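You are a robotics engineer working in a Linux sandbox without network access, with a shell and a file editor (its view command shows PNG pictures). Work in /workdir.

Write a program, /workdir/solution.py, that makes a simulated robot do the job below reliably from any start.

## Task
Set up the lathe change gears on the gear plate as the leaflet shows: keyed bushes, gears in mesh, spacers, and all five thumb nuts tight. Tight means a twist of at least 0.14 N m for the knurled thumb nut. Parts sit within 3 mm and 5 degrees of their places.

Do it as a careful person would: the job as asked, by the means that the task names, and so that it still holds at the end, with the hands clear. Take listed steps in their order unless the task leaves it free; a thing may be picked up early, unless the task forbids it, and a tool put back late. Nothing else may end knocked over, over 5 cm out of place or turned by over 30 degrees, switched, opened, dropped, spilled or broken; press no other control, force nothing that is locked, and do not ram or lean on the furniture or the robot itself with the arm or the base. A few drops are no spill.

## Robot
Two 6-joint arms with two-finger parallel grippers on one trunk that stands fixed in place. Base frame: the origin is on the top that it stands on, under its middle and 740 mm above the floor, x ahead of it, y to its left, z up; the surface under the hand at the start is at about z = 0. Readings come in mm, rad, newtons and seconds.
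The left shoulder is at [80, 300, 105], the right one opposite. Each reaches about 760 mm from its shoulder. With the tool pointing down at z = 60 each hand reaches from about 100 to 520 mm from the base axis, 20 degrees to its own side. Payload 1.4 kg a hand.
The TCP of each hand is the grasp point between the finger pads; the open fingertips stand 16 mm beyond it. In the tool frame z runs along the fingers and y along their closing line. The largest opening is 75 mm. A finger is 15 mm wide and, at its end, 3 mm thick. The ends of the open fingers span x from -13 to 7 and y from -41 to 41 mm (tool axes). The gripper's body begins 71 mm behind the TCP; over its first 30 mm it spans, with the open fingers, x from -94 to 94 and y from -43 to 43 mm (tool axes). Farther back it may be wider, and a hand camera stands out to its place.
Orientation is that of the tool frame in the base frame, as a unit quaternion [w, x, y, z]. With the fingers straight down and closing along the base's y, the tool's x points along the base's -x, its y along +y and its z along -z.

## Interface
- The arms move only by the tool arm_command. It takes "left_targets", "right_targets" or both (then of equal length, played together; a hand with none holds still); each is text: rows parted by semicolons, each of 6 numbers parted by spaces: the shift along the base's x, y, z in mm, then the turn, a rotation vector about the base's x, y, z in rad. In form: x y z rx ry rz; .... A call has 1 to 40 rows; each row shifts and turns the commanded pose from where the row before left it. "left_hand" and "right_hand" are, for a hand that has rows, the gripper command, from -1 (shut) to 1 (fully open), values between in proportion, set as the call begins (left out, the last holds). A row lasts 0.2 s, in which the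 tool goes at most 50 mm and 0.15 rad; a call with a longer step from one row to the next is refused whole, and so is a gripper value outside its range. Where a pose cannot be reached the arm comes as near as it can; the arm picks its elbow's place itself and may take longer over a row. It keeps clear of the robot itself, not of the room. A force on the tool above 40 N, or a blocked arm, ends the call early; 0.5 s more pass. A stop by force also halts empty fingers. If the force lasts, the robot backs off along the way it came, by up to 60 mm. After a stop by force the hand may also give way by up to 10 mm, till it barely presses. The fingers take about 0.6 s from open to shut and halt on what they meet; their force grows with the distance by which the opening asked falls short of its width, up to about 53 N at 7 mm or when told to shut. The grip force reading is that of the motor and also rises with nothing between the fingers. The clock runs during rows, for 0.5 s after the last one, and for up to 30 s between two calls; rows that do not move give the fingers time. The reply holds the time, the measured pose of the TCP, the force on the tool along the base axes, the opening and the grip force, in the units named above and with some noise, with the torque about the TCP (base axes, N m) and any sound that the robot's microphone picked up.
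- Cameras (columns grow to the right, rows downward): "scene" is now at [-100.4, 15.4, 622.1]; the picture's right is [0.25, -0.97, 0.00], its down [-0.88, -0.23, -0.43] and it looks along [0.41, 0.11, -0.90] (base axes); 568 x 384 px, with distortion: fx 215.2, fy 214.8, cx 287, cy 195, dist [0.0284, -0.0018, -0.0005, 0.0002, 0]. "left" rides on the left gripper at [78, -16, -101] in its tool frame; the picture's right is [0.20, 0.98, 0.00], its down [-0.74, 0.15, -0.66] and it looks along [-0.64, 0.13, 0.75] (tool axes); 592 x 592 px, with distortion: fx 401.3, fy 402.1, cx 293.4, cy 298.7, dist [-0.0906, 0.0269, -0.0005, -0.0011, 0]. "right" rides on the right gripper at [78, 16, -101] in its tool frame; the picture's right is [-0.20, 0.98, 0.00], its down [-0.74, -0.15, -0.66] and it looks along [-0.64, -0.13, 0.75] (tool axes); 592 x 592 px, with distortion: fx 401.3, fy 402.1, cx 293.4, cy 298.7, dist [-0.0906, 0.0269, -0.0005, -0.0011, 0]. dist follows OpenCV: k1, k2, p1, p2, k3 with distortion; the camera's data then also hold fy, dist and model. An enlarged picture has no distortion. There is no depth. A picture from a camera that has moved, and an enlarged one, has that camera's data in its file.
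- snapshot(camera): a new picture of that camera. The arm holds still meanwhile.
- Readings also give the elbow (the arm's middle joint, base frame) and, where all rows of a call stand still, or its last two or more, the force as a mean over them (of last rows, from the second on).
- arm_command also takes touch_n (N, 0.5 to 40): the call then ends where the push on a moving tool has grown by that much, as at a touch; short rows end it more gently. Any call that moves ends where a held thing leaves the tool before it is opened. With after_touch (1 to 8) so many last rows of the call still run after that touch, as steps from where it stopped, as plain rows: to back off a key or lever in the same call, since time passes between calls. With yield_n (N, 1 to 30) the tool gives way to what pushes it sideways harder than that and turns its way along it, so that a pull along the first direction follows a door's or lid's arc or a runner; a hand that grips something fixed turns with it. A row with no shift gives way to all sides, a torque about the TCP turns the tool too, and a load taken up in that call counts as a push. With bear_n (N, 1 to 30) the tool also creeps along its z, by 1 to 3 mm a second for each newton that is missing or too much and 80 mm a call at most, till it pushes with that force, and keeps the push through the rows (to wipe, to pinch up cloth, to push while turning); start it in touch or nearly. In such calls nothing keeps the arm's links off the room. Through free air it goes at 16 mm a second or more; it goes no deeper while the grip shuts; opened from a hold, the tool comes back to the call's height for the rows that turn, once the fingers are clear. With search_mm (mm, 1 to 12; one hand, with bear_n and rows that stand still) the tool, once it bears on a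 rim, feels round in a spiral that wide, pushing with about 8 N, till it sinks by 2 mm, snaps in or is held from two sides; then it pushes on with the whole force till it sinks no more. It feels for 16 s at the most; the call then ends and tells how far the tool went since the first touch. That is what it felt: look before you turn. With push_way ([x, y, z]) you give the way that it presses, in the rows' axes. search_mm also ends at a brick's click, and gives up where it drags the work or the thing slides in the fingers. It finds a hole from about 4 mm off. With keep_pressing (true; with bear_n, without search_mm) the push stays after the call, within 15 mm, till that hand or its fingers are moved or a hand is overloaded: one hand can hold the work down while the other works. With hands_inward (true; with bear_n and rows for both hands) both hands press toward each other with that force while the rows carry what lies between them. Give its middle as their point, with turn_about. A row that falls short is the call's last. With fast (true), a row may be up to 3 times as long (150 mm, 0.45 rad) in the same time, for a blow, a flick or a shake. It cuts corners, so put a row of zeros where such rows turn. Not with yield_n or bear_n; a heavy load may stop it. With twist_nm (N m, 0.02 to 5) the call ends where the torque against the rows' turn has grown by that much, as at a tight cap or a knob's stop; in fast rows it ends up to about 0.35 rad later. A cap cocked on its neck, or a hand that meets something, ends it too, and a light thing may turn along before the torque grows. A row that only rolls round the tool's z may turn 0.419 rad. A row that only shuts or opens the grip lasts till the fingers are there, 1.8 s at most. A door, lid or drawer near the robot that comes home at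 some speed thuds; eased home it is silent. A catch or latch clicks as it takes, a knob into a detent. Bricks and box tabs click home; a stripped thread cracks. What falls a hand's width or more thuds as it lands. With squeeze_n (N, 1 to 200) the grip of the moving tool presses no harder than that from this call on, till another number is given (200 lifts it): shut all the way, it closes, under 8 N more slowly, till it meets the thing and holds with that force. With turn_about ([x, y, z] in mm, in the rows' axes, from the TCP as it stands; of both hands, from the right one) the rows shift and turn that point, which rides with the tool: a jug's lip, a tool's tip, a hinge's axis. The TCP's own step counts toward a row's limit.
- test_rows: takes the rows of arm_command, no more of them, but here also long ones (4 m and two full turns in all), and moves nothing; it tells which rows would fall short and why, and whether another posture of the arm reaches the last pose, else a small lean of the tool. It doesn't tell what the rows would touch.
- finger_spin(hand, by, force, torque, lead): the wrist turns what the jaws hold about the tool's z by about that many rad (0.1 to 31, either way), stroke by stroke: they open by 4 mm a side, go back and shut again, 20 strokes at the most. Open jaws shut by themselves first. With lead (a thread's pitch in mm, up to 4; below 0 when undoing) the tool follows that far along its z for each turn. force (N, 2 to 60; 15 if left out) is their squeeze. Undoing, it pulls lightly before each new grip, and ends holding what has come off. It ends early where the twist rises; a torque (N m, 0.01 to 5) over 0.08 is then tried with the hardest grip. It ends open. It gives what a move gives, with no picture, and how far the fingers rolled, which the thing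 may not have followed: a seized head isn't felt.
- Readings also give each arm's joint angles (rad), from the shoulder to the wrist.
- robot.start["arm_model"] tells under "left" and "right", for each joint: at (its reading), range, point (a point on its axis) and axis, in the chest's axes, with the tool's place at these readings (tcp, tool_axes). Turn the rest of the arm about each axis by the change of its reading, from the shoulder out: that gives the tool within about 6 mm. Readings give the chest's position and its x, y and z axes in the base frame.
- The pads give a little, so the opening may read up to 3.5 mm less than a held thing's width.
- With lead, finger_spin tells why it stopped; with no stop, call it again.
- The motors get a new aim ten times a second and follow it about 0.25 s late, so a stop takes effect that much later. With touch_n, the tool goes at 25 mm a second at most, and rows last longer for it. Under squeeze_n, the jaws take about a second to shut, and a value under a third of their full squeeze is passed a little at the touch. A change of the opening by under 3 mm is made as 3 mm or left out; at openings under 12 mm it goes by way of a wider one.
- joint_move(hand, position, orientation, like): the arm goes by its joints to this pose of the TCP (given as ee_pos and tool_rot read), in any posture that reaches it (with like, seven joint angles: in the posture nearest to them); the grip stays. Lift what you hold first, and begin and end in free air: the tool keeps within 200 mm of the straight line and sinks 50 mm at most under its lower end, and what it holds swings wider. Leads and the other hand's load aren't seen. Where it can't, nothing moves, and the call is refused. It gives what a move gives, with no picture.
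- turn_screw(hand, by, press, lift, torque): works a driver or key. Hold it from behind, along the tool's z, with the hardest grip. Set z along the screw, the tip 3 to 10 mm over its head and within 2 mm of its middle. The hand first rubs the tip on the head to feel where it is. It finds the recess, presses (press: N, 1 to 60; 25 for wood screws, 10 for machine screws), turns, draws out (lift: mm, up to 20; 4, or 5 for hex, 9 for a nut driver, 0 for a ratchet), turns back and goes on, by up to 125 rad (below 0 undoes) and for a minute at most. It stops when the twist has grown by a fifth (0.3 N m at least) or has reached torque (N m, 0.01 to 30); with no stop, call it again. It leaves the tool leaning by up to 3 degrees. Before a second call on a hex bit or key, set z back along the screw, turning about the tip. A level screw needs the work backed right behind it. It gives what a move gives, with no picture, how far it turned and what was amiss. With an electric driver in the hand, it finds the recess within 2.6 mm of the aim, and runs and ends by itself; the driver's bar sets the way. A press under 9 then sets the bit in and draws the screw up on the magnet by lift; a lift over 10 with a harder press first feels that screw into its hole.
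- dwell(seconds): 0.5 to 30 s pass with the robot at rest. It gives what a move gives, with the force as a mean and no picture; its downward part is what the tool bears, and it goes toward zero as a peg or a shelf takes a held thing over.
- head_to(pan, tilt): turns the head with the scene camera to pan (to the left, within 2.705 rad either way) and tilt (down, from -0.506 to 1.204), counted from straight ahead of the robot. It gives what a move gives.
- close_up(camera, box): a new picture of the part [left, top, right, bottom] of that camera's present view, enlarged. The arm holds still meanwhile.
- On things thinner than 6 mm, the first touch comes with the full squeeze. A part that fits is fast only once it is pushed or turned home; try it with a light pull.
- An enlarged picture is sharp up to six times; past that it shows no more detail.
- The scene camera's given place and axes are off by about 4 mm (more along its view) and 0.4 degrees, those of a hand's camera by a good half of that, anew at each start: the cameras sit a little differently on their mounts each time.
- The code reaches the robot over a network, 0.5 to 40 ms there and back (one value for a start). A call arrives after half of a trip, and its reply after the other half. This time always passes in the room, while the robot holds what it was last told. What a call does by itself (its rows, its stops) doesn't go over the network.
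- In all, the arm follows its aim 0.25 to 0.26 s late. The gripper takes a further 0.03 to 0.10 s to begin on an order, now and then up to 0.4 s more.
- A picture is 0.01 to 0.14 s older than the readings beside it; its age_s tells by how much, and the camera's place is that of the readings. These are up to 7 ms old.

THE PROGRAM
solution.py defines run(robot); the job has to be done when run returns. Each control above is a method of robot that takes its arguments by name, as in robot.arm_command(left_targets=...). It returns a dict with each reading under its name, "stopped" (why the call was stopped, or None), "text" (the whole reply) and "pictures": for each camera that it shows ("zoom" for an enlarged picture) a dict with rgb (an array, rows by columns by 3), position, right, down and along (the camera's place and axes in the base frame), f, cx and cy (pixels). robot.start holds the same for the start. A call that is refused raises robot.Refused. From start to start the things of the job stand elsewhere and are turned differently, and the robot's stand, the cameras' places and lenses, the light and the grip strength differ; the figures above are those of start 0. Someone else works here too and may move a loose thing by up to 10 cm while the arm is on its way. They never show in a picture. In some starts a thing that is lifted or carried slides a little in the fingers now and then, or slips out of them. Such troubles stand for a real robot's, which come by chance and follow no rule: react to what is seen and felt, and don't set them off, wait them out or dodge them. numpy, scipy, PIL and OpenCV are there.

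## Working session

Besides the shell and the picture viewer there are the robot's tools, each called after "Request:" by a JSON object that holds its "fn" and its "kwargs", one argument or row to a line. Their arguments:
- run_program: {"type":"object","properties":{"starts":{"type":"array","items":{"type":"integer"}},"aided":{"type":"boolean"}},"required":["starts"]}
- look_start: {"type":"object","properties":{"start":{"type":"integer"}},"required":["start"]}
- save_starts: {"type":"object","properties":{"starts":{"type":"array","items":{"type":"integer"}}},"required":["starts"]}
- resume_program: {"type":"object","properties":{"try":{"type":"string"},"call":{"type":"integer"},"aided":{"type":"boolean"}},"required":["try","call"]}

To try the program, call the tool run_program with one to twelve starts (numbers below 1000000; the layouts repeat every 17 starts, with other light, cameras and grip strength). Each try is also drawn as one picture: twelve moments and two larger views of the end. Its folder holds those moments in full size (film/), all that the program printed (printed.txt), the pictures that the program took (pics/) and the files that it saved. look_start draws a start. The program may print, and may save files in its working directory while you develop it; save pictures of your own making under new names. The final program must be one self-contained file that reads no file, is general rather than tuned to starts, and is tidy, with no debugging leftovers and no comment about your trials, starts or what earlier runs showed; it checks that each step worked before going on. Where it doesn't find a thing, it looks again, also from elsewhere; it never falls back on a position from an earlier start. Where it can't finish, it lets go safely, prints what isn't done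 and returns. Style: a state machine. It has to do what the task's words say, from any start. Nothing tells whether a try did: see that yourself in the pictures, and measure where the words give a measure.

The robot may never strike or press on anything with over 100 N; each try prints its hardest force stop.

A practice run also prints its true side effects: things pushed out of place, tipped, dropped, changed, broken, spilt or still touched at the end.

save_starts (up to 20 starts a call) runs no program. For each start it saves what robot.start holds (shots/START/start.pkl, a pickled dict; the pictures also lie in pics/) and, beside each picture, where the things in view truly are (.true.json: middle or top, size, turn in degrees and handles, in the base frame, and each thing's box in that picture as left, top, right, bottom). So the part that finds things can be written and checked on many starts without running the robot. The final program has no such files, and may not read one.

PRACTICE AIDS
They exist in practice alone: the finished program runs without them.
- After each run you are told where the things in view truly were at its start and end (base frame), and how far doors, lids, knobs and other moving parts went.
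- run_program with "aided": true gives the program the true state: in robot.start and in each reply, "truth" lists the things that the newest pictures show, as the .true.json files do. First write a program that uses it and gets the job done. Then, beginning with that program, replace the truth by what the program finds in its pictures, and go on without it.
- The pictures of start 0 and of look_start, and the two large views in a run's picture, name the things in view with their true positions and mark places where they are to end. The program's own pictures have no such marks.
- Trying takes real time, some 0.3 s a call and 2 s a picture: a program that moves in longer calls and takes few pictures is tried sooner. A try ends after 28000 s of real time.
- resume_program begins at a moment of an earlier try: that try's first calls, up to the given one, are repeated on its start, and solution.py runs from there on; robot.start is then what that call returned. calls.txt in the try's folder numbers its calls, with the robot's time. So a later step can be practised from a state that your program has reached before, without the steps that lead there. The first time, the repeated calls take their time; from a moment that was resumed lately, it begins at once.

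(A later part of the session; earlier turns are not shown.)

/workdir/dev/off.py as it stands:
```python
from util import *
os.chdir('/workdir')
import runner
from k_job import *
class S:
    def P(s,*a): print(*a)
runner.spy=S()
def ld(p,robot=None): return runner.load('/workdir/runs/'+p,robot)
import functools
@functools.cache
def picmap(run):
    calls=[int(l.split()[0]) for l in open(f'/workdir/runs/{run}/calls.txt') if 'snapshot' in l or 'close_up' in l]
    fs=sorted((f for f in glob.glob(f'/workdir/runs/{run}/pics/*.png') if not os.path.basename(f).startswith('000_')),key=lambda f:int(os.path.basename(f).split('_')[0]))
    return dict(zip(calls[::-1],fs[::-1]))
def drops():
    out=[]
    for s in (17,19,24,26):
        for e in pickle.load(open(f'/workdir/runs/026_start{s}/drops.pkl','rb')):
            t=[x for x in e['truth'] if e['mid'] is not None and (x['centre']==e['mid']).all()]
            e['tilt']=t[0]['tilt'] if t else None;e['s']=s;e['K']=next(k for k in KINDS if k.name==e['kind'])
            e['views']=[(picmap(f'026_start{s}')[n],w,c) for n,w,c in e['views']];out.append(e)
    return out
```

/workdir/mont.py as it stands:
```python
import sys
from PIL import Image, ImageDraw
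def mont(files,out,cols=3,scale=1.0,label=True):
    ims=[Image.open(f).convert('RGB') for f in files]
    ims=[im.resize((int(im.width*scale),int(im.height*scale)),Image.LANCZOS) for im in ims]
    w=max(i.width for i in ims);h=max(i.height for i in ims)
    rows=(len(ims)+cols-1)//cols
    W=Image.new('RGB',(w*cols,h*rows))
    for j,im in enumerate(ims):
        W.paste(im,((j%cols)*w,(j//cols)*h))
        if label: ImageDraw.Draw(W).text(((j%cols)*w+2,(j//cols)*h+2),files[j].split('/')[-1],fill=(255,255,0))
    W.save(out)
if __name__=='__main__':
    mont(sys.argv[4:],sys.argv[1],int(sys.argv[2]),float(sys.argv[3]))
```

Request:
{"fn": "run_program", "kwargs": {
  "starts": [39,45,49,47,38,36],
  "aided": true
}}

```text
start 39: the program ran to its end; ended at 1495 s after 1171 calls; force stops 0; side effects: none; picture: runs/028_start39/film.png
truly, at the start (base frame, mm): keyed bush middle [220.0, -189.0, 14.0], turned -91.0 degrees; change gear middle [363.0, 609.0, 6.0], turned 32.0 degrees; gear spacer middle [180.0, -329.0, 6.0], turned -32.0 degrees; keyed bush middle [361.0, 200.0, 14.0], turned -39.0 degrees; change gear middle [254.0, 618.0, 6.0], turned 88.0 degrees; gear spacer middle [169.0, 216.0, 6.0], turned -111.0 degrees; keyed bush middle [132.0, -97.0, 14.0], turned 42.0 degrees; change gear middle [443.0, 494.0, 6.0], turned 162.0 degrees; change gear middle [101.0, 436.0, 6.0], turned -46.0 degrees; keyed bush middle [88.0, -4.0, 14.0], turned -161.0 degrees; change gear middle [87.0, 533.0, 6.0], turned -123.0 degrees; keyed bush middle [462.0, -120.0, 14.0], turned -60.0 degrees; change gear middle [379.0, 339.0, 6.0], turned 95.0 degrees; gear spacer middle [236.0, -92.0, 6.0], turned -153.0 degrees; knurled thumb nut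 middle [81.0, -159.0, 8.0], turned -101.0 degrees; knurled thumb nut middle [138.0, 78.0, 8.0], turned 35.0 degrees
truly, at the end (base frame, mm): keyed bush middle [262.0, 162.0, 36.0], turned -152.0 degrees; gear spacer middle [180.0, -329.0, 6.0], turned -32.0 degrees; keyed bush middle [243.0, 214.0, 36.0], turned 7.0 degrees; change gear middle [264.0, 257.0, 32.0], turned -169.0 degrees; gear spacer middle [169.0, 216.0, 6.0], turned -111.0 degrees; change gear middle [243.0, 214.0, 32.0], turned 9.0 degrees; change gear middle [261.0, 163.0, 43.0], turned -150.0 degrees; keyed bush middle [242.0, 121.0, 36.0], turned -24.0 degrees; change gear middle [242.0, 121.0, 32.0], turned -23.0 degrees; gear spacer middle [236.0, -92.0, 6.0], turned -153.0 degrees; knurled thumb nut middle [81.0, -159.0, 8.0], turned -101.0 degrees; knurled thumb nut middle [138.0, 78.0, 8.0], turned 35.0 degrees; knurled thumb nut middle [403.0, -6.0, 8.0], turned -154.0 degrees; knurled thumb nut middle [293.0, -45.0, 8.0], turned -145.0 degrees; knurled thumb nut middle [304.0, -125.0, 8.0], turned -90.0 degrees
Setback: no gear 26 is to be seen
Setback: no gear 26 is to be seen
Setback: no gear 26 is to be seen
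Setback: no gear 26 is to be seen
Setback: no gear 26 is to be seen
Setback: no gear 26 is to be seen
halted at recover gear 26 on stud 3

start 45: the program ran to its end; ended at 1673 s after 965 calls; force stops 0; side effects: none; picture: runs/028_start45/film.png
truly, at the start (base frame, mm): keyed bush middle [352.0, 200.0, 14.0], turned 55.0 degrees; change gear middle [117.0, 485.0, 6.0], turned 155.0 degrees; gear spacer middle [328.0, -16.0, 6.0], turned 77.0 degrees; keyed bush middle [339.0, 125.0, 14.0], turned -8.0 degrees; change gear middle [388.0, 326.0, 6.0], turned -139.0 degrees; gear spacer middle [345.0, 41.0, 6.0], turned -135.0 degrees; keyed bush middle [307.0, -162.0, 14.0], turned 64.0 degrees; change gear middle [332.0, 452.0, 6.0], turned -176.0 degrees; keyed bush middle [103.0, 192.0, 14.0], turned -126.0 degrees; change gear middle [264.0, 506.0, 6.0], turned -88.0 degrees; change gear middle [529.0, 344.0, 6.0], turned -56.0 degrees; keyed bush middle [125.0, 15.0, 14.0], turned -55.0 degrees; change gear middle [388.0, 687.0, 6.0], turned 173.0 degrees; gear spacer middle [312.0, -89.0, 6.0], turned 9.0 degrees; knurled thumb nut middle [382.0, 141.0, 8.0], turned 175.0 degrees; knurled thumb nut middle [394.0, -319.0, 8.0], turned 5.0 degrees
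truly, at the end (base frame, mm): keyed bush middle [244.0, 301.0, 36.0], turned 166.0 degrees; change gear middle [244.0, 301.0, 32.0], turned 164.0 degrees; gear spacer middle [264.0, 257.0, 43.0], turned 21.0 degrees; keyed bush middle [243.0, 214.0, 36.0], turned -38.0 degrees; change gear middle [264.0, 258.0, 32.0], turned 21.0 degrees; gear spacer middle [244.0, 301.0, 43.0], turned 164.0 degrees; keyed bush middle [262.0, 162.0, 36.0], turned 79.0 degrees; change gear middle [243.0, 214.0, 32.0], turned -41.0 degrees; change gear middle [243.0, 214.0, 43.0], turned -40.0 degrees; keyed bush middle [242.0, 120.0, 36.0], turned -114.0 degrees; change gear middle [262.0, 162.0, 32.0], turned 83.0 degrees; change gear middle [262.0, 163.0, 43.0], turned 76.0 degrees; keyed bush middle [264.0, 258.0, 36.0], turned 19.0 degrees; change gear middle [242.0, 120.0, 32.0], turned -115.0 degrees; gear spacer middle [242.0, 120.0, 43.0], turned -114.0 degrees; knurled thumb nut middle [382.0, 141.0, 8.0], turned 175.0 degrees
Setback: there is no good way to take the keyed bush
Setback: the left arm finds no free way
Setback: injected drop
Setback: no thumb nut is within reach
Setback: no thumb nut is within reach
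Setback: no thumb nut is within reach
Setback: no thumb nut is within reach
Setback: no thumb nut is within reach
halted at recover thumb nut on stud 1

start 49: the program ran to its end; ended at 3014 s after 1826 calls; force stops 0; side effects: none; picture: runs/028_start49/film.png
truly, at the start (base frame, mm): keyed bush middle [235.0, -374.0, 14.0], turned -169.0 degrees; gear spacer middle [264.0, -155.0, 6.0], turned -104.0 degrees; keyed bush middle [301.0, -233.0, 14.0], turned -130.0 degrees; change gear middle [194.0, 346.0, 6.0], turned -174.0 degrees; gear spacer middle [394.0, 43.0, 6.0], turned -77.0 degrees; keyed bush middle [426.0, 134.0, 14.0], turned 150.0 degrees; change gear middle [412.0, 378.0, 6.0], turned -15.0 degrees; change gear middle [401.0, 476.0, 6.0], turned 112.0 degrees; keyed bush middle [220.0, 33.0, 14.0], turned -135.0 degrees; change gear middle [133.0, 119.0, 6.0], turned 146.0 degrees; change gear middle [573.0, 375.0, 6.0], turned 172.0 degrees; keyed bush middle [98.0, 49.0, 14.0], turned -30.0 degrees; change gear middle [194.0, 635.0, 6.0], turned 109.0 degrees; gear spacer middle [508.0, -179.0, 6.0], turned -8.0 degrees; knurled thumb nut middle [417.0, 291.0, 8.0], turned -145.0 degrees; knurled thumb nut middle [325.0, -45.0, 8.0], turned 160.0 degrees
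truly, at the end (base frame, mm): gear spacer middle [314.0, 208.0, 43.0], turned 93.0 degrees; keyed bush middle [292.0, 70.0, 36.0], turned -177.0 degrees; change gear middle [314.0, 208.0, 32.0], turned 98.0 degrees; change gear middle [293.0, 163.0, 32.0], turned 90.0 degrees; change gear middle [293.0, 164.0, 43.0], turned 84.0 degrees; change gear middle [312.0, 112.0, 43.0], turned -118.0 degrees; change gear middle [292.0, 70.0, 32.0], turned -178.0 degrees; gear spacer middle [292.0, 70.0, 43.0], turned -178.0 degrees; knurled thumb nut middle [314.0, 208.0, 57.0], turned 38.0 degrees; knurled thumb nut middle [312.0, 113.0, 57.0], turned 90.0 degrees; knurled thumb nut middle [293.0, 163.0, 57.0], turned -95.0 degrees; knurled thumb nut middle [271.0, 131.0, 33.0], turned 50.0 degrees; gear train leaflet middle [578.0, 87.0, 133.0], turned -93.0 degrees
Setback: injected drop
Setback: injected drop
Setback: the spacer is not where it was
Setback: injected drop
Setback: injected drop
Setback: the left arm did not get through: stopped in row 6 (left hand): the held thing left the tool; the commanded pose is now the measured one
Setback: injected drop
Setback: no thumb nut is within reach
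Setback: no thumb nut is within reach
Setback: no thumb nut is within reach
Setback: no thumb nut is within reach
Setback: no thumb nut is within reach
Setback: no thumb nut is within reach
halted at recover thumb nut on stud 5

start 47: the program ran to its end; ended at 3961 s after 2386 calls; force stops 0; side effects: cg gear26 on the floor; picture: runs/028_start47/film.png
truly, at the start (base frame, mm): keyed bush middle [355.0, 91.0, 14.0], turned -122.0 degrees; change gear middle [637.0, 380.0, 6.0], turned 124.0 degrees; gear spacer middle [7.0, -187.0, 6.0], turned -6.0 degrees; keyed bush middle [23.0, 104.0, 14.0], turned -151.0 degrees; change gear middle [720.0, 432.0, 6.0], turned -135.0 degrees; keyed bush middle [120.0, 117.0, 14.0], turned 86.0 degrees; change gear middle [431.0, 135.0, 6.0], turned 112.0 degrees; change gear middle [558.0, 284.0, 6.0], turned -118.0 degrees; keyed bush middle [240.0, 284.0, 14.0], turned -29.0 degrees; change gear middle [502.0, 381.0, 6.0], turned -24.0 degrees; change gear middle [617.0, 192.0, 6.0], turned -15.0 degrees; keyed bush middle [71.0, -127.0, 14.0], turned 156.0 degrees; change gear middle [678.0, 256.0, 6.0], turned -143.0 degrees; gear spacer middle [299.0, 17.0, 6.0], turned -84.0 degrees; knurled thumb nut middle [245.0, -76.0, 8.0], turned -56.0 degrees; knurled thumb nut middle [145.0, 232.0, 8.0], turned -148.0 degrees
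truly, at the end (base frame, mm): gear spacer middle [7.0, -187.0, 6.0], turned -6.0 degrees; gear spacer middle [-88.0, -41.0, 6.0], turned -180.0 degrees; gear spacer middle [299.0, 17.0, 6.0], turned -84.0 degrees; knurled thumb nut middle [245.0, -76.0, 8.0], turned -56.0 degrees; knurled thumb nut middle [202.0, -148.0, 8.0], turned 61.0 degrees; knurled thumb nut middle [133.0, -112.0, 8.0], turned -19.0 degrees
Setback: injected drop
Setback: injected drop
Setback: injected drop
Setback: no gear 26 is to be seen
Setback: no gear 26 is to be seen
Setback: no gear 26 is to be seen
Setback: no gear 26 is to be seen
Setback: no gear 26 is to be seen
halted at recover gear 26 on stud 3

start 38: the program ran to its end; ended at 1471 s after 890 calls; force stops 0; side effects: none; picture: runs/028_start38/film.png
truly, at the start (base frame, mm): keyed bush middle [51.0, 60.0, 14.0], turned -170.0 degrees; change gear middle [750.0, 365.0, 6.0], turned 174.0 degrees; gear spacer middle [164.0, 196.0, 6.0], turned -114.0 degrees; keyed bush middle [366.0, 74.0, 14.0], turned 146.0 degrees; change gear middle [570.0, 353.0, 6.0], turned -3.0 degrees; gear spacer middle [409.0, 137.0, 6.0], turned 98.0 degrees; keyed bush middle [195.0, 273.0, 14.0], turned 60.0 degrees; change gear middle [620.0, 185.0, 6.0], turned -100.0 degrees; change gear middle [300.0, 323.0, 6.0], turned 77.0 degrees; keyed bush middle [203.0, 11.0, 14.0], turned -152.0 degrees; change gear middle [429.0, 532.0, 6.0], turned -111.0 degrees; change gear middle [372.0, 403.0, 6.0], turned 3.0 degrees; keyed bush middle [178.0, 74.0, 14.0], turned -23.0 degrees; change gear middle [692.0, 533.0, 6.0], turned 54.0 degrees; gear spacer middle [146.0, -199.0, 6.0], turned -14.0 degrees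; knurled thumb nut middle [17.0, -80.0, 8.0], turned -108.0 degrees
truly, at the end (base frame, mm): keyed bush middle [300.0, 142.0, 36.0], turned -113.0 degrees; change gear middle [385.0, 253.0, 32.0], turned 42.0 degrees; gear spacer middle [385.0, 252.0, 43.0], turned 42.0 degrees; change gear middle [369.0, 208.0, 32.0], turned -99.0 degrees; gear spacer middle [370.0, 208.0, 43.0], turned -99.0 degrees; keyed bush middle [385.0, 252.0, 36.0], turned 40.0 degrees; change gear middle [323.0, 191.0, 32.0], turned 25.0 degrees; change gear middle [323.0, 191.0, 43.0], turned 25.0 degrees; keyed bush middle [369.0, 208.0, 36.0], turned -98.0 degrees; change gear middle [300.0, 142.0, 43.0], turned -110.0 degrees; keyed bush middle [323.0, 191.0, 36.0], turned 23.0 degrees; change gear middle [256.0, 126.0, 32.0], turned 48.0 degrees; gear spacer middle [256.0, 126.0, 43.0], turned 48.0 degrees; knurled thumb nut middle [17.0, -80.0, 8.0], turned -108.0 degrees; knurled thumb nut middle [57.0, -163.0, 8.0], turned 109.0 degrees; knurled thumb nut middle [3.0, 52.0, 8.0], turned 44.0 degrees
Setback: the keyed bush is not where it was
Setback: injected drop
Setback: the gear 22 is not where it was
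Setback: injected drop
Setback: the thumb nut on stud 1 is not home
Setback: no thumb nut is within reach
Setback: no thumb nut is within reach
Setback: no thumb nut is within reach
Setback: no thumb nut is within reach
halted at recover thumb nut on stud 1

start 36: the program ran to its end; ended at 3287 s after 1862 calls; force stops 0; side effects: none; picture: runs/028_start36/film.png
truly, at the start (base frame, mm): keyed bush middle [490.0, -434.0, 14.0], turned -59.0 degrees; change gear middle [140.0, 168.0, 6.0], turned -45.0 degrees; gear spacer middle [809.0, -327.0, 6.0], turned -53.0 degrees; keyed bush middle [521.0, -241.0, 14.0], turned -98.0 degrees; change gear middle [104.0, -27.0, 6.0], turned -13.0 degrees; gear spacer middle [723.0, -389.0, 6.0], turned -175.0 degrees; change gear middle [205.0, -208.0, 6.0], turned 7.0 degrees; change gear middle [146.0, -123.0, 6.0], turned -47.0 degrees; keyed bush middle [295.0, -248.0, 14.0], turned 142.0 degrees; change gear middle [10.0, 158.0, 6.0], turned 131.0 degrees; change gear middle [224.0, 45.0, 6.0], turned 40.0 degrees; keyed bush middle [649.0, -516.0, 14.0], turned 67.0 degrees; change gear middle [308.0, 198.0, 6.0], turned -141.0 degrees; gear spacer middle [634.0, -231.0, 6.0], turned 110.0 degrees; knurled thumb nut middle [383.0, -16.0, 8.0], turned -165.0 degrees; knurled thumb nut middle [622.0, -376.0, 8.0], turned 17.0 degrees
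truly, at the end (base frame, mm): keyed bush middle [388.0, -159.0, 36.0], turned 132.0 degrees; change gear middle [278.0, -75.0, 32.0], turned -22.0 degrees; gear spacer middle [404.0, -203.0, 43.0], turned 100.0 degrees; keyed bush middle [339.0, -137.0, 36.0], turned 78.0 degrees; change gear middle [322.0, -91.0, 32.0], turned 141.0 degrees; gear spacer middle [322.0, -91.0, 43.0], turned 142.0 degrees; keyed bush middle [322.0, -91.0, 36.0], turned 142.0 degrees; change gear middle [339.0, -137.0, 32.0], turned 79.0 degrees; change gear middle [339.0, -137.0, 43.0], turned 79.0 degrees; keyed bush middle [278.0, -75.0, 36.0], turned -23.0 degrees; change gear middle [388.0, -159.0, 43.0], turned 130.0 degrees; keyed bush middle [404.0, -203.0, 36.0], turned 98.0 degrees; change gear middle [404.0, -203.0, 32.0], turned 100.0 degrees; gear spacer middle [278.0, -75.0, 43.0], turned -24.0 degrees; knurled thumb nut middle [452.0, 22.0, 11.0], turned -138.0 degrees; knurled thumb nut middle [388.0, -160.0, 57.0], turned -103.0 degrees
Setback: injected drop
Setback: something is in the way of the right hand
Setback: injected drop
Setback: the thumb nut on stud 1 is not home
Setback: injected drop
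Setback: the right arm did not get through: stopped in row 7 (right hand): the held thing left the tool; the commanded pose is now the measured one
Setback: injected drop
Setback: injected drop
Setback: no thumb nut is within reach
Setback: no thumb nut is within reach
Setback: no thumb nut is within reach
Setback: no thumb nut is within reach
Setback: no thumb nut is within reach
Setback: no thumb nut is within reach
halted at recover thumb nut on stud 5
```

```bash
cd /workdir; cat > lq <<'E'
#!/bin/bash
# brief log
/workdir/lg $1 ${2:-0} 100000 | grep -v " see \| plate \|align\|lower\|fallen?\|stroke\|nut at\|tighten\|== \|gripped\|at grasp\| comb \|errors\|mount\| key [-0-9]\| head " | cut -c1-135 | head -${3:-60}
E
chmod +x lq; grep "found gear 2[68]" runs/028_start39/log.txt | head -20; ./lq 028_start39 0 100 | grep -v "choice\|aside\|down"
```

```text
[17 19s]   found gear 28 1.14 False [291.39 499.59  -0.86] -130
[19 19s]   found gear 28 1.38 True [292.53 501.19  -3.07] 76
[1 0s] fixtures 0.7472 0.7397660818713451
[163 212s] PLACED bush on stud 1 [-0.06 -0.1 0.51 0.43 0.09 -0.06]
[198 272s] PLACED bush on stud 2 [0.26 0.05 0.43 0.47 -0.01 0.17]
[244 344s] PLACED bush on stud 3 [0.21 0.09 0.46 0.53 -0.16 -4.53]
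[301 457s] PLACED bush on stud 4 [-0.07 -0.17 0.34 0.54 0.21 0.28]
[347 543s] PLACED bush on stud 5 [-0.18 0.22 0.17 -0.2 0.14 0.16]
[389 629s] PLACED gear 24 on stud 3 [-0.36 -0.07 0.07 0.1 -0.12 0.08]
[436 702s] PLACED gear 25 on stud 2 [0.4 -0.26 0. -0.05 -0.12 0.22]
[479 773s] PLACED gear 22 on stud 1 [-0.3 -0.54 -0.22 0.29 -0.22 0.57]
[518 841s] PLACED gear 27 on stud 5 [-0.73 -0.18 0.24 0.09 -0.2 -0.15]
[560 906s] PLACED gear 20 on stud 4 [0.46 0.18 0.15 0.01 0.08 -0.14]
[606 981s] PLACED gear 28 on stud 4 [0.23 -0.28 -0.54 -0.22 -0.41 0.04]
[698 1060s] SETBACK no gear 26 is to be seen
[793 1147s] SETBACK no gear 26 is to be seen
[886 1234s] SETBACK no gear 26 is to be seen
[981 1322s] SETBACK no gear 26 is to be seen
[1076 1408s] SETBACK no gear 26 is to be seen
[1171 1493s] SETBACK no gear 26 is to be seen
```

View /workdir/runs/028_start39/film.png

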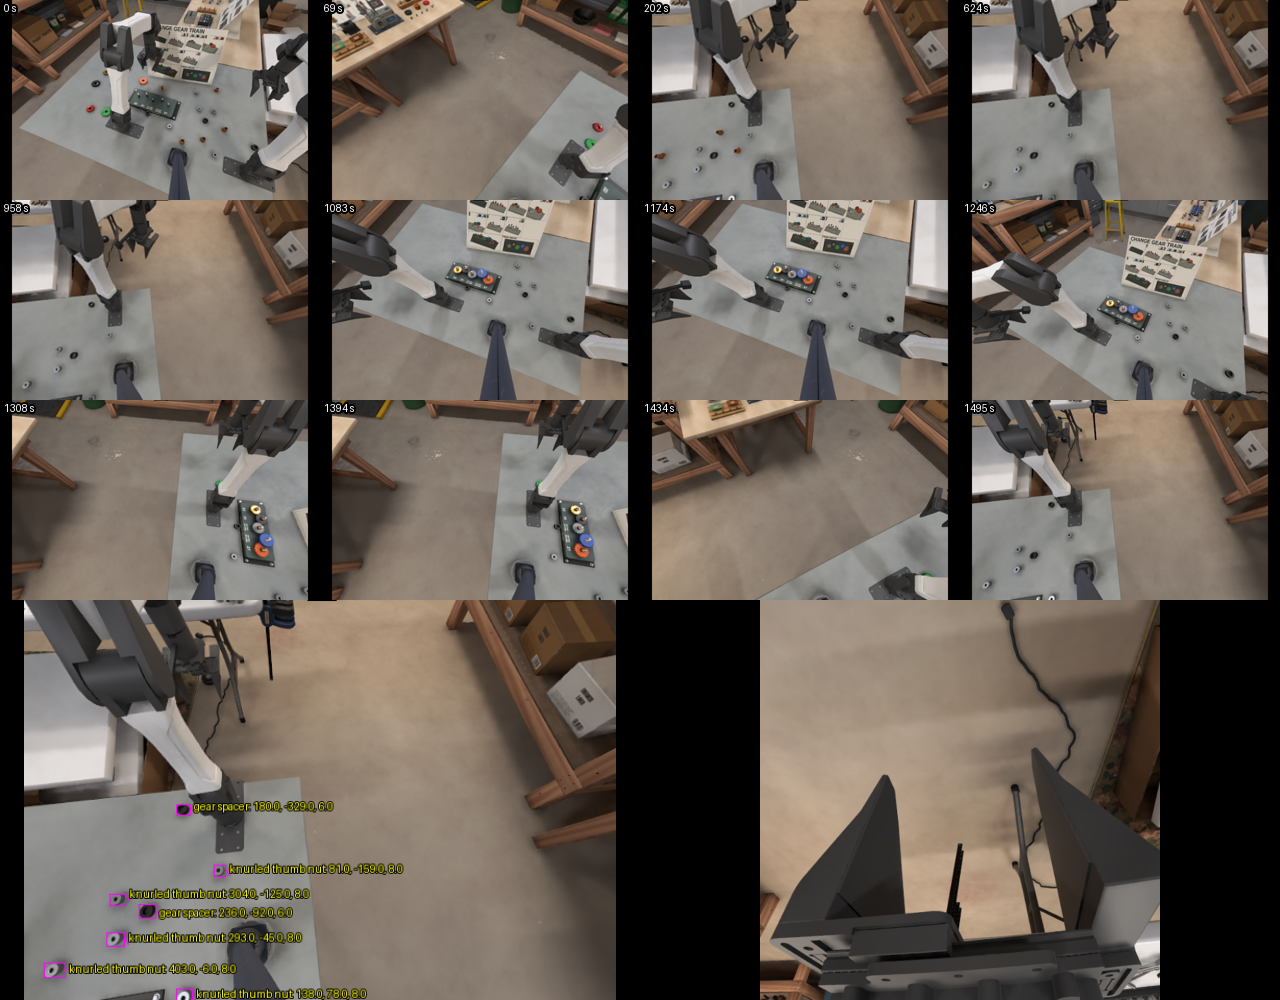

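```bash
cd /workdir; grep "^== " runs/028_start39/replies.txt | awk '$2>606 && $2<=698' | grep -v "'scene'" | cut -c1-100; cd dev; cat > t_.py <<'E'
from off import *
import re
m=picmap('028_start39')
ks=[int(l.split()[1]) for l in open('runs/028_start39/replies.txt') if l.startswith('== ') and 'close_up' in l and "'left'" in l]
ks=[k for k in ks if 612<k<699]
os.system('python mont.py tmp/m.png 3 0.7 '+' '.join(m[k] for k in ks));print(ks)
E
python t_.py
```

```text
== 607 arm_command {'left_targets': '14.50320 22.11788 1.01813 0.00104 0.0008..29'} 
== 608 head_to {'pan': 0.48210414979616756, 'tilt': np.float64(0.9510530970520952)} 
== 638 head_to {'pan': 0.3458701024926616, 'tilt': 1.2} 
== 646 head_to {'pan': 2.7, 'tilt': 1.2} 
== 650 head_to {'pan': 0.20581890101400901, 'tilt': np.float64(0.5533789024974038)} 
== 653 arm_command {'left_targets': '33.73614 14.07741 3.43408 0.02254 0.0150..11'} 
== 654 arm_command {'left_targets': '0.00000 0.00000 0.00000 0.00000 0.00000 0.00000', 'squeeze_n': 
== 655 close_up {'camera': 'left', 'box': [56, 0, 492, 435]} 
== 656 arm_command {'left_targets': '26.23170 -17.34529 3.57420 0.00496 -0.00..27'} 
== 657 arm_command {'left_targets': '0.00000 0.00000 0.00000 0.00000 0.00000 0.00000', 'squeeze_n': 
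== 658 close_up {'camera': 'left', 'box': [55, 0, 489, 433]} 
== 659 arm_command {'left_targets': '14.47109 -22.85169 32.00011 -0.05635 0.0..36'} 
== 660 arm_command {'right_targets': '33.34705 -12.42553 3.39610 -0.02316 0.01..11'} 
== 661 arm_command {'right_targets': '0.00000 0.00000 0.00000 0.00000 0.00000 0.00000', 'squeeze_n':
== 662 close_up {'camera': 'right', 'box': [97, 0, 530, 433]} 
== 663 arm_command {'right_targets': '24.49173 17.54552 3.70442 -0.00579 -0.00..26'} 
== 664 arm_command {'right_targets': '0.00000 0.00000 0.00000 0.00000 0.00000 0.00000', 'squeeze_n':
== 665 close_up {'camera': 'right', 'box': [93, 0, 526, 433]} 
== 666 arm_command {'left_targets': '32.13177 20.69220 -0.36245 -0.00148 -0.0..8'} 
== 667 arm_command {'right_targets': '12.34777 22.23047 31.65796 0.05607 0.040..31'} 
== 668 head_to {'pan': 1.7000000000000002, 'tilt': 1.2} 
== 689 head_to {'pan': -1.7, 'tilt': 1.2} 
[655, 658]
```

View /workdir/tmp/m.png

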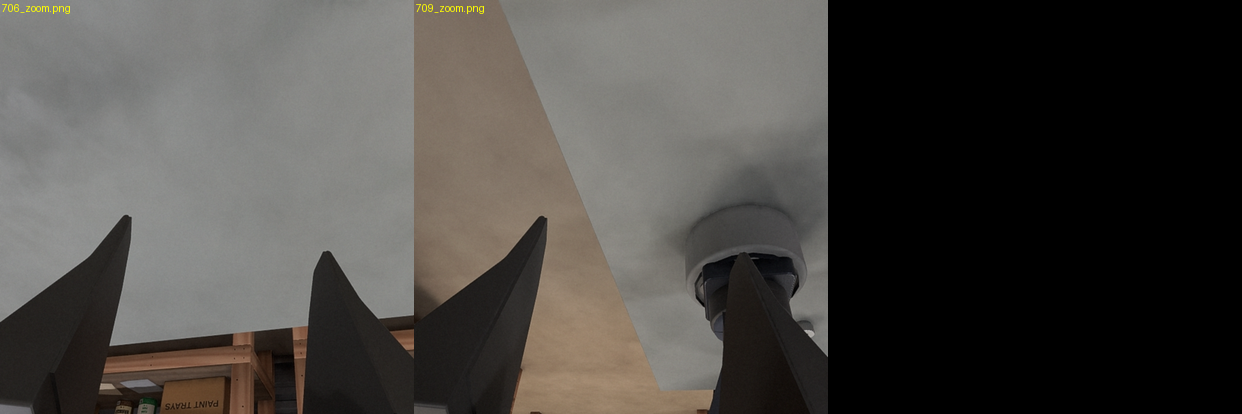

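```bash
cd /workdir; ./lq 028_start45 200 200 | awk '{n=substr($1,2)+0; if(n<380||n>880)print}'; echo; ./lg 028_start45 925 60 | grep "fallen\|comb" | tail -5
```

```text
[202 304s] PLACED bush on stud 2 [0.35 0.11 0.3 0.27 -0.01 -6.22]
[202 304s] choice left 3.3 0 None [333.56 124.25 14.02] [-0.47 0.36 1.56 1.22 0. -0.88] tilt 0.00 lean 0 15.7 29.7
[242 367s] PLACED bush on stud 3 [-0.12 -0.1 0.22 0.33 -0.07 9.46]
[242 367s] choice right 5.3 1 None [305.03 -162.06 13.5 ] [0.37 0.06 1.94 1.15 -0. 1.89] tilt 0.00 lean 0 15.7 29.7
[253 389s] aside [140. 0. 0.] 0 0.0
[256 400s] down 6 2.2598520306338425
[260 407s] choice left 2.6 0 None [140. -0. 13.5] [-1.28 0.37 1.55 1.22 -0. -0.23] tilt 0.00 lean 0 15.7 29.7
[303 486s] PLACED bush on stud 4 [-0.2 0.24 0.42 0.06 -0.36 -0.54]
[303 486s] choice right 19.4 1 [34.64 -20. 0. ] [100.48 191.25 13.5 ] [1.57 0.32 1.97 -0.15 0.01 -1.58] tilt 1.00 lean 0 0 56.0
[308 510s] choice right 22.0 1 [20. -34.64 0. ] [99.2 191.47 14.3 ] [1.18 0.64 1.45 0.35 0.93 0.82] tilt 1.10 lean 0 0 56.0
[311 522s] choice right 19.8 1 [34.64 -20. 0. ] [100.98 191.93 13.24] [1.55 0.32 1.97 -0.15 0.06 -1.61] tilt 1.00 lean 0 0 56.0
[314 532s] choice right 22.0 1 [20. -34.64 0. ] [98.59 191.78 15.22] [1.18 0.63 1.45 0.35 0.93 0.82] tilt 1.10 lean 0 0 56.0
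[317 544s] choice right 19.7 1 [34.64 -20. 0. ] [100.9 191.74 13.23] [1.55 0.32 1.98 -0.15 0.06 -1.61] tilt 1.00 lean 0 0 56.0
[320 555s] choice right 22.0 1 [20. -34.64 0. ] [98.89 192.02 15.07] [1.18 0.64 1.45 0.35 0.93 0.81] tilt 1.10 lean 0 0 56.0
[323 565s] choice right 19.6 1 [34.64 -20. 0. ] [101.18 191.68 13.14] [1.55 0.32 1.98 -0.15 0.06 -1.61] tilt 1.00 lean 0 0 56.0
[326 576s] choice right 22.0 1 [20. -34.64 0. ] [98.8 191.74 14.83] [1.18 0.64 1.45 0.35 0.93 0.81] tilt 1.10 lean 0 0 56.0
[329 588s] choice right 19.8 1 [34.64 -20. 0. ] [100.81 191.92 13.19] [1.55 0.32 1.97 -0.15 0.06 -1.61] tilt 1.00 lean 0 0 56.0
[332 598s] choice right 22.0 1 [20. -34.64 0. ] [98.97 192.03 15.04] [1.18 0.64 1.45 0.35 0.93 0.81] tilt 1.10 lean 0 0 56.0
[335 610s] choice right 19.7 1 [34.64 -20. 0. ] [101.01 191.71 13.25] [1.55 0.32 1.98 -0.15 0.06 -1.61] tilt 1.00 lean 0 0 56.0
[338 621s] choice right 22.2 1 [20. -34.64 0. ] [98.38 192.06 15.2 ] [1.18 0.64 1.45 0.35 0.93 0.81] tilt 1.10 lean 0 0 56.0
[341 633s] choice right 19.7 1 [34.64 -20. 0. ] [100.74 191.52 12.92] [1.55 0.32 1.98 -0.15 0.06 -1.61] tilt 1.00 lean 0 0 56.0
[344 645s] SETBACK there is no good way to take the bush
[346 648s] choice right 22.1 1 [20. -34.64 0. ] [98.8 192.05 15.06] [1.18 0.64 1.45 0.35 0.93 0.81] tilt 1.10 lean 0 0 56.0
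[349 659s] choice right 22.1 1 [20. -34.64 0. ] [100.7 192.05 13.21] [1.24 0.46 1.84 -0.16 0.57 1.24] tilt 1.10 lean 0 0 56.0
[352 667s] choice right 22.1 1 [20. -34.64 0. ] [98.93 192.05 14.38] [1.18 0.62 1.5 0.28 0.91 0.87] tilt 1.10 lean 0 0 56.0
[355 675s] choice right 21.8 1 [20. -34.64 0. ] [101.13 191.7 13.18] [1.24 0.45 1.84 -0.16 0.57 1.24] tilt 1.10 lean 0 0 56.0
[358 681s] choice right 22.1 1 [20. -34.64 0. ] [98.77 191.83 14.45] [1.18 0.61 1.5 0.28 0.9 0.87] tilt 1.10 lean 0 0 56.0
[364 694s] pressed [-0.78 1.79 2.07 1.62 0. 0.43] [-0.5, -1.2, 1.9]
[367 699s] dragged [-3.35 7.92 2.27 3.45 0.66 1.54] [1.7, 4.6, 3.2]
[369 703s] choice left 2.6 0 None [121.08 157.05 13.33] [-0.9 -0.38 2.3 1.22 0. -1.34] tilt 0.00 lean 0 15.7 29.7
[373 718s] choice left 5.2 0 None [107.59 170.98 14.45] [-1.58 -0.04 2.13 1.31 0.15 0.52] tilt 0.30 lean 0 15.7 29.7
[890 1587s] DROPPED [249.85 284.57 98.46] 53
[893 1590s] TRUTH [([382.0, 141.0, 8.0], 0)]
[894 1592s] SETBACK injected drop
[957 1631s] SETBACK no nut is within reach
[959 1650s] SETBACK no nut is within reach
[961 1658s] SETBACK no nut is within reach
[963 1665s] SETBACK no nut is within reach
[965 1673s] SETBACK no nut is within reach

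[953 1631s] fallen? nut [275.94 319.47 30. ] 0.51+0.40 152 [283.12 315.31 32.76] 34
[954 1631s] fallen? nut [283.12 315.31 32.76] 0.59+0.38 160 [274.7 297.76 42.8 ] 33
[955 1631s] fallen? nut [263.89 264.2 70. ] 0.79+0.38 251 [261.67 282.27 48.86] 58
[956 1631s] fallen? nut [261.67 282.27 48.86] 0.80+0.42 252 [261.78 282.39 48.77] 58
[957 1631s] fallen? nut [261.78 282.39 48.77] 0.79+0.43 252 [261.76 282.2 48.85] 58
```

```bash
cd /workdir; for s in 49 38 36; do echo "#### $s"; ./lq 028_start$s 0 400 | grep -v "PLACED [bgs]\|down [0-9]\|injected\|lean 0 \|within reach"; ./lg 028_start$s 0 100000 | grep "fallen" | tail -2; done
```

```text
#### 49
[1 0s] fixtures 0.8394863563402889 0.7732919254658385
[200 295s] aside [140. 0. 0.] 0 0.0
[261 420s] DROPPED [336.81 -107.24 89.25] 55
[264 422s] TRUTH [([312.0, -67.0, 10.0], 103)]
[330 475s] choice right 15.5 2 None [314.32 -69.02 10.17] [0.89 0.33 1.64 1.01 -0.17 -0.54] tilt 0.24 lean 103 27.0 41.0
[343 501s] aside [140. 0. 12.99] 90 0.6000000000000005
[350 518s] choice right 5.1 1 None [130.66 -9.34 10.57] [1.54 -0.18 2.31 0.43 -0.48 0.61] tilt 0.74 lean 101 15.7 29.7
[363 542s] aside [140. 0. 4.69] 22 0.6499999999999999
[523 815s] DROPPED [395.35 424.42 84.98] 50
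[526 816s] TRUTH [([438.0, 430.0, 6.0], 0), ([401.0, 478.0, 6.0], 0), ([573.0, 375.0, 6.0], 0)]
[616 958s] wiggled [-0.98 0.41 48.46 -0.14 0.5 -0.45]
[689 1065s] aside [280. 500. 0.] 0 0.2999999999999994
[867 1368s] aside [140. 0. 0.] 0 0.6000000000000005
[879 1401s] SETBACK the spacer is not where it was
[949 1523s] DROPPED [219.06 203.12 66.64] 1
[952 1524s] TRUTH [([417.0, 291.0, 8.0], 0)]
[1082 1782s] PLACED nut on stud 1 [-0.14 -0.41 1.15 0.25 -0.01 -0.02]
[1200 2026s] PLACED nut on stud 2 [-0.05 -0.35 0.83 -0.02 -0.03 0.29]
[1215 2060s] aside [140. 0. 0.] 0 0.0
[1239 2117s] DROPPED [288.84 147.86 97.94] 49
[1242 2118s] TRUTH [([294.0, 250.0, 57.0], 0)]
[1315 2191s] ! arm_command ['stopped in row 6 (left hand): the held thing left the tool; the commanded pose is now the measured one'] s
[1315 2191s] SETBACK the left arm did not get through: stopped in row 6 (left hand): the held thing left the tool; the commanded pose i
[1389 2265s] aside [140. 0. 0.] 0 0.0
[1520 2543s] PLACED nut on stud 3 [-0.28 -0.26 0.97 0.1 -0.02 -0.12]
[1537 2570s] aside [300. 480. 0.] 0 0.30000000000000027
[1561 2617s] DROPPED [290.46 209.81 88.71] 1
[1564 2620s] TRUTH [([294.0, 250.0, 57.0], 0)]
[1672 2695s] choice left 6.7 1 None [175.74 169.86 9.91] [-1.13 -0.26 2.25 1.1 0.45 -0.82] tilt 0.45 lean 88 24 38.0
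[1687 2736s] aside [300. 480. 5.08] 30 0.6499999999999999
[1816 3000s] PLACED nut on stud 4 [-0.28 -0.31 1.01 0.07 -0.1 0.11]
[1698 2768s] fallen? nut [300. 480. 7.5] 0.83+0.49 217 [302.31 480.63 8.7 ] 0
[1699 2768s] fallen? nut [302.31 480.63 8.7 ] 0.83+0.48 216 [302.18 480.77 8.95] 0
#### 38
[1 0s] fixtures 0.6091954022988506 0.66996699669967
[170 239s] SETBACK the bush is not where it was
[258 393s] aside [140. 20. 0.16] 1 0.7000000000000011
[286 443s] DROPPED [186.18 31.38 69.01] 46
[289 444s] TRUTH [([196.0, 0.0, 6.0], 0)]
[372 575s] aside [140. 20. 0.] 0 0.45000000000000107
[429 678s] pressed [1.82 -0.51 2.41 0.03 -0.84 -0.32] [-1.9, -0.2, 1.1]
[432 687s] dragged [6.45 -2.75 -8.03 0.2 -0.99 -0.24] [5.0, 0.0, -0.6]
[438 696s] SETBACK the gear 22 is not where it was
[464 760s] aside [140. 20. 1.23] 4 0.7500000000000009
[533 884s] pressed [2.25 0.5 3.16 0.47 -1.18 0.01] [8.9, 3.3, 0.5]
[536 892s] dragged [8.72 5.85 1.36 1.08 -2.36 -0.46] [9.7, 3.5, 0.5]
[554 924s] aside [140. 20. 0.] 0 0.6000000000000005
[810 1329s] aside [140. 0. 0.] 0 0.0
[870 1442s] ! arm_command ['heard: thud'] None
[871 1444s] DROPPED [31.82 135.68 126.98] 20
[874 1445s] TRUTH [([17.0, -80.0, 8.0], 0)]
[882 1451s] PLACED nut on stud 1 [-10.84 -7.54 9.28 0.32 -1.41 3.71]
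[882 1451s] SETBACK the nut on stud 1 is not home
[449 727s] fallen? gear 22 [720.99 359.86 5.5 ] 0.95+0.82 367 [715.33 357.37 5.7 ] 0
[450 727s] fallen? gear 22 [715.33 357.37 5.7 ] 0.98+0.81 367 [715.31 357.21 5.96] 0
#### 36
[1 0s] fixtures 0.7671232876712328 0.8576051779935275
[282 453s] aside [340. -400. 0.25] 1 0.7000000000000011
[454 754s] wiggled [-0.46 0.7 39.34 -0.04 -0.09 -0.65]
[487 818s] aside [140. -20. 0.] 0 0.0
[552 952s] aside [140. -20. 0.] 0 0.0
[669 1157s] DROPPED [168.08 -132.41 51.77] 0
[672 1159s] TRUTH [([279.0, -75.0, 32.0], 0), ([323.0, -91.0, 32.0], 0), ([339.0, -136.0, 32.0], 0), ([172.0, -131.0, 6.0], 0)]
[828 1365s] aside [340. -400. 0.] 0 0.600000000000001
[880 1459s] SETBACK something is in the way of the right hand
[910 1507s] aside [340. -400. 0.97] 4 0.7500000000000009
[969 1602s] pressed [2.2 -0.21 5.52 -0.09 -1.17 -0.07] [-8.1, 1.1, 0.1]
[972 1610s] dragged [2.82 0.76 -9.09 -0.37 -0.52 -0.08] [6.1, 0.9, -1.1]
[988 1644s] pressed [-1.15 -0.1 0.43 0.05 -0.08 -0.05] [-9.7, -0.9, -0.5]
[991 1652s] dragged [5.25 0.74 1.14 -0.02 -2.03 -0.01] [7.3, 0.2, 0.3]
[1010 1686s] aside [340. -400. 0.28] 1 0.7000000000000011
[1064 1790s] DROPPED [277.2 -75.93 83.58] 1
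[1067 1791s] TRUTH [([383.0, -16.0, 8.0], 0), ([443.0, -44.0, 8.0], 0)]
[1073 1796s] PLACED nut on stud 1 [0.76 0.24 10.42 0.87 8.41 -6.84]
[1073 1796s] SETBACK the nut on stud 1 is not home
[1075 1799s] choice right 2.1 1 None [276.24 -76.05 66.67] [0.66 0.14 1.62 1.38 0.01 1.62] tilt 0.01 lean 8 24 38.0
[1089 1827s] aside [340. -400. 0.02] 0 0.1500000000000008
[1218 2104s] PLACED nut on stud 1 [-0.14 -0.39 1.02 0.13 -0.13 0.54]
[1241 2142s] DROPPED [351.26 -77.26 95.17] 58
[1244 2143s] TRUTH [([452.0, 22.0, 11.0], 90)]
[1455 2489s] PLACED nut on stud 2 [-0.24 -0.26 1.18 0.02 0.18 -0.02]
[1469 2514s] ! arm_command ['stopped in row 7 (right hand): the held thing left the tool; the commanded pose is now the measured one'] 
[1469 2514s] SETBACK the right arm did not get through: stopped in row 7 (right hand): the held thing left the tool; the commanded pose
[1486 2542s] choice right 3.1 1 None [537.43 -155.5 2.87] [0.25 0.81 0.89 1.18 0.29 -0.81] tilt 0.39 lean 18 24 38.0
[1503 2574s] aside [340. -400. 0.] 0 0.14999999999999813
[1527 2616s] DROPPED [338.71 -363.12 48.47] 0
[1530 2617s] TRUTH []
[1670 2899s] PLACED nut on stud 3 [0.14 0.17 0.16 -0.25 -0.09 -0. ]
[1684 2925s] aside [340. -400. 0.] 0 0.600000000000001
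[1707 2972s] DROPPED [392.42 -171.51 99.16] 49
[1710 2974s] TRUTH [([452.0, 22.0, 11.0], 90), ([322.0, -91.0, 57.0], 0)]
[1852 3275s] PLACED nut on stud 4 [-0.26 -0.28 1.19 0.04 -0.05 -0.15]
[1725 3002s] fallen? nut [462.51 -134.35 7.5 ] 0.83+0.49 222 [463.73 -133.49 6.81] 0
[1726 3002s] fallen? nut [463.73 -133.49 6.81] 0.86+0.48 224 [463.8 -133.73 7.28] 0
```

```bash
cd /workdir; ./lg 028_start38 875 16; echo; for f in runs/02[578]*/log.txt; do awk '/== /{st=$4} st=="check" && /see thumb/{print $7+$9, $12}' $f; done | sort -n | awk '{printf "%s/%s ",$1,$2}'; echo; echo; for f in runs/02[78]*/log.txt; do awk '/== /{st=$4} st=="screw_down" && /see thumb/{print $7+$9, $12}' $f; done | sort -n | head -20| awk '{printf "%s/%s ",$1,$2}'; cd dev; cat > t_.py <<'E'
from off import *
def last(run,pat,before=1e9):
    k=[int(l[1:].split()[0]) for l in open(f'runs/{run}/log.txt') if pat in l and int(l[1:].split()[0])<before][-1];print(k);return picmap(run)[k]
os.system('python mont.py tmp/m.png 4 0.5 '+' '.join([picmap('028_start38')[882],last('028_start45','fallen?'),last('028_start49','fallen?',1389),last('028_start36','fallen?',1400)]))
E
python t_.py
```

```text
[879 1451s] plate 0.81 418 [-0.59 -0.17 0.15 -0.07 -0.11 0.04]
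[879 1451s] == check nut on stud 1 t1775 c139 m268
[880 1451s] see nut sh 0.40 lk 0.17 key 0.00 209 [2.11 -3.21 2.75 -0.69 0.82 3.99]
[881 1451s] see nut sh 0.40 lk 0.19 key 0.00 213 [2.16 -1.06 -1.47 0.36 -0.53 0.03]
[882 1451s] see nut sh 0.69 lk 0.48 key 0.00 213 [2.35 13. 9.27 -1.22 0.77 3.71]
[882 1451s] PLACED nut on stud 1 [-10.84 -7.54 9.28 0.32 -1.41 3.71]
[882 1451s] SETBACK the nut on stud 1 is not home
[882 1451s] == recover nut on stud 1 t1778 c140 m268
[884 1454s] == survey nut on stud 1 t1780 c140 m268
[884 1454s] == begin_step nut on stud 1 t1780 c140 m268
[884 1454s] == choose nut on stud 1 t1780 c140 m268
[884 1454s] SETBACK no nut is within reach
[884 1454s] == recover nut on stud 1 t1784 c143 m268
[886 1460s] == survey nut on stud 1 t1788 c143 m268
[886 1460s] == begin_step nut on stud 1 t1788 c143 m268
[886 1460s] == choose nut on stud 1 t1788 c143 m268

0.31/151 0.31/213 0.33/150 0.33/214 0.34/219 0.35/214 0.36/152 0.36/216 0.36/217 0.36/220 0.37/214 0.38/216 0.39/217 0.39/219 0.4/211 0.4/216 0.4/216 0.4/220 0.41/136 0.42/204 0.42/214 0.42/218 0.43/156 0.43/207 0.43/215 0.43/218 0.45/214 0.46/217 0.46/217 0.46/218 0.47/216 0.47/217 0.47/219 0.47/221 0.48/215 0.48/216 0.48/218 0.48/220 0.49/219 0.5/210 0.5/214 0.5/218 0.51/153 0.54/150 0.54/214 0.56/137 0.56/151 0.56/152 0.57/151 0.57/209 0.57/218 0.59/213 0.59/218 0.6/213 0.62/218 0.63/216 0.64/139 0.65/212 0.65/213 0.68/214 0.7/216 0.83/215 1.17/213 1.47/208 1.52/154 1.52/156 1.53/154 1.54/154 1.54/156 1.55/216 1.56/155 1.57/153 1.57/154 1.57/154 1.57/215 1.59/155 1.59/157 1.59/209 1.6/155 1.6/215 1.62/155 1.62/214 1.63/157 1.63/213 1.63/213 1.63/215 1.64/212 1.65/155 1.65/156 1.65/213 1.67/155 1.67/156 1.68/156 1.69/154 1.69/155 1.7/150 1.72/156 

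1.46/214 1.5/213 1.52/207 1.52/210 1.52/214 1.53/206 1.53/213 1.53/214 1.54/207 1.54/210 1.54/215 1.54/215 1.55/207 1.55/210 1.55/213 1.55/213 1.56/210 1.56/214 1.56/215 1.56/215 957
1375
1332
```

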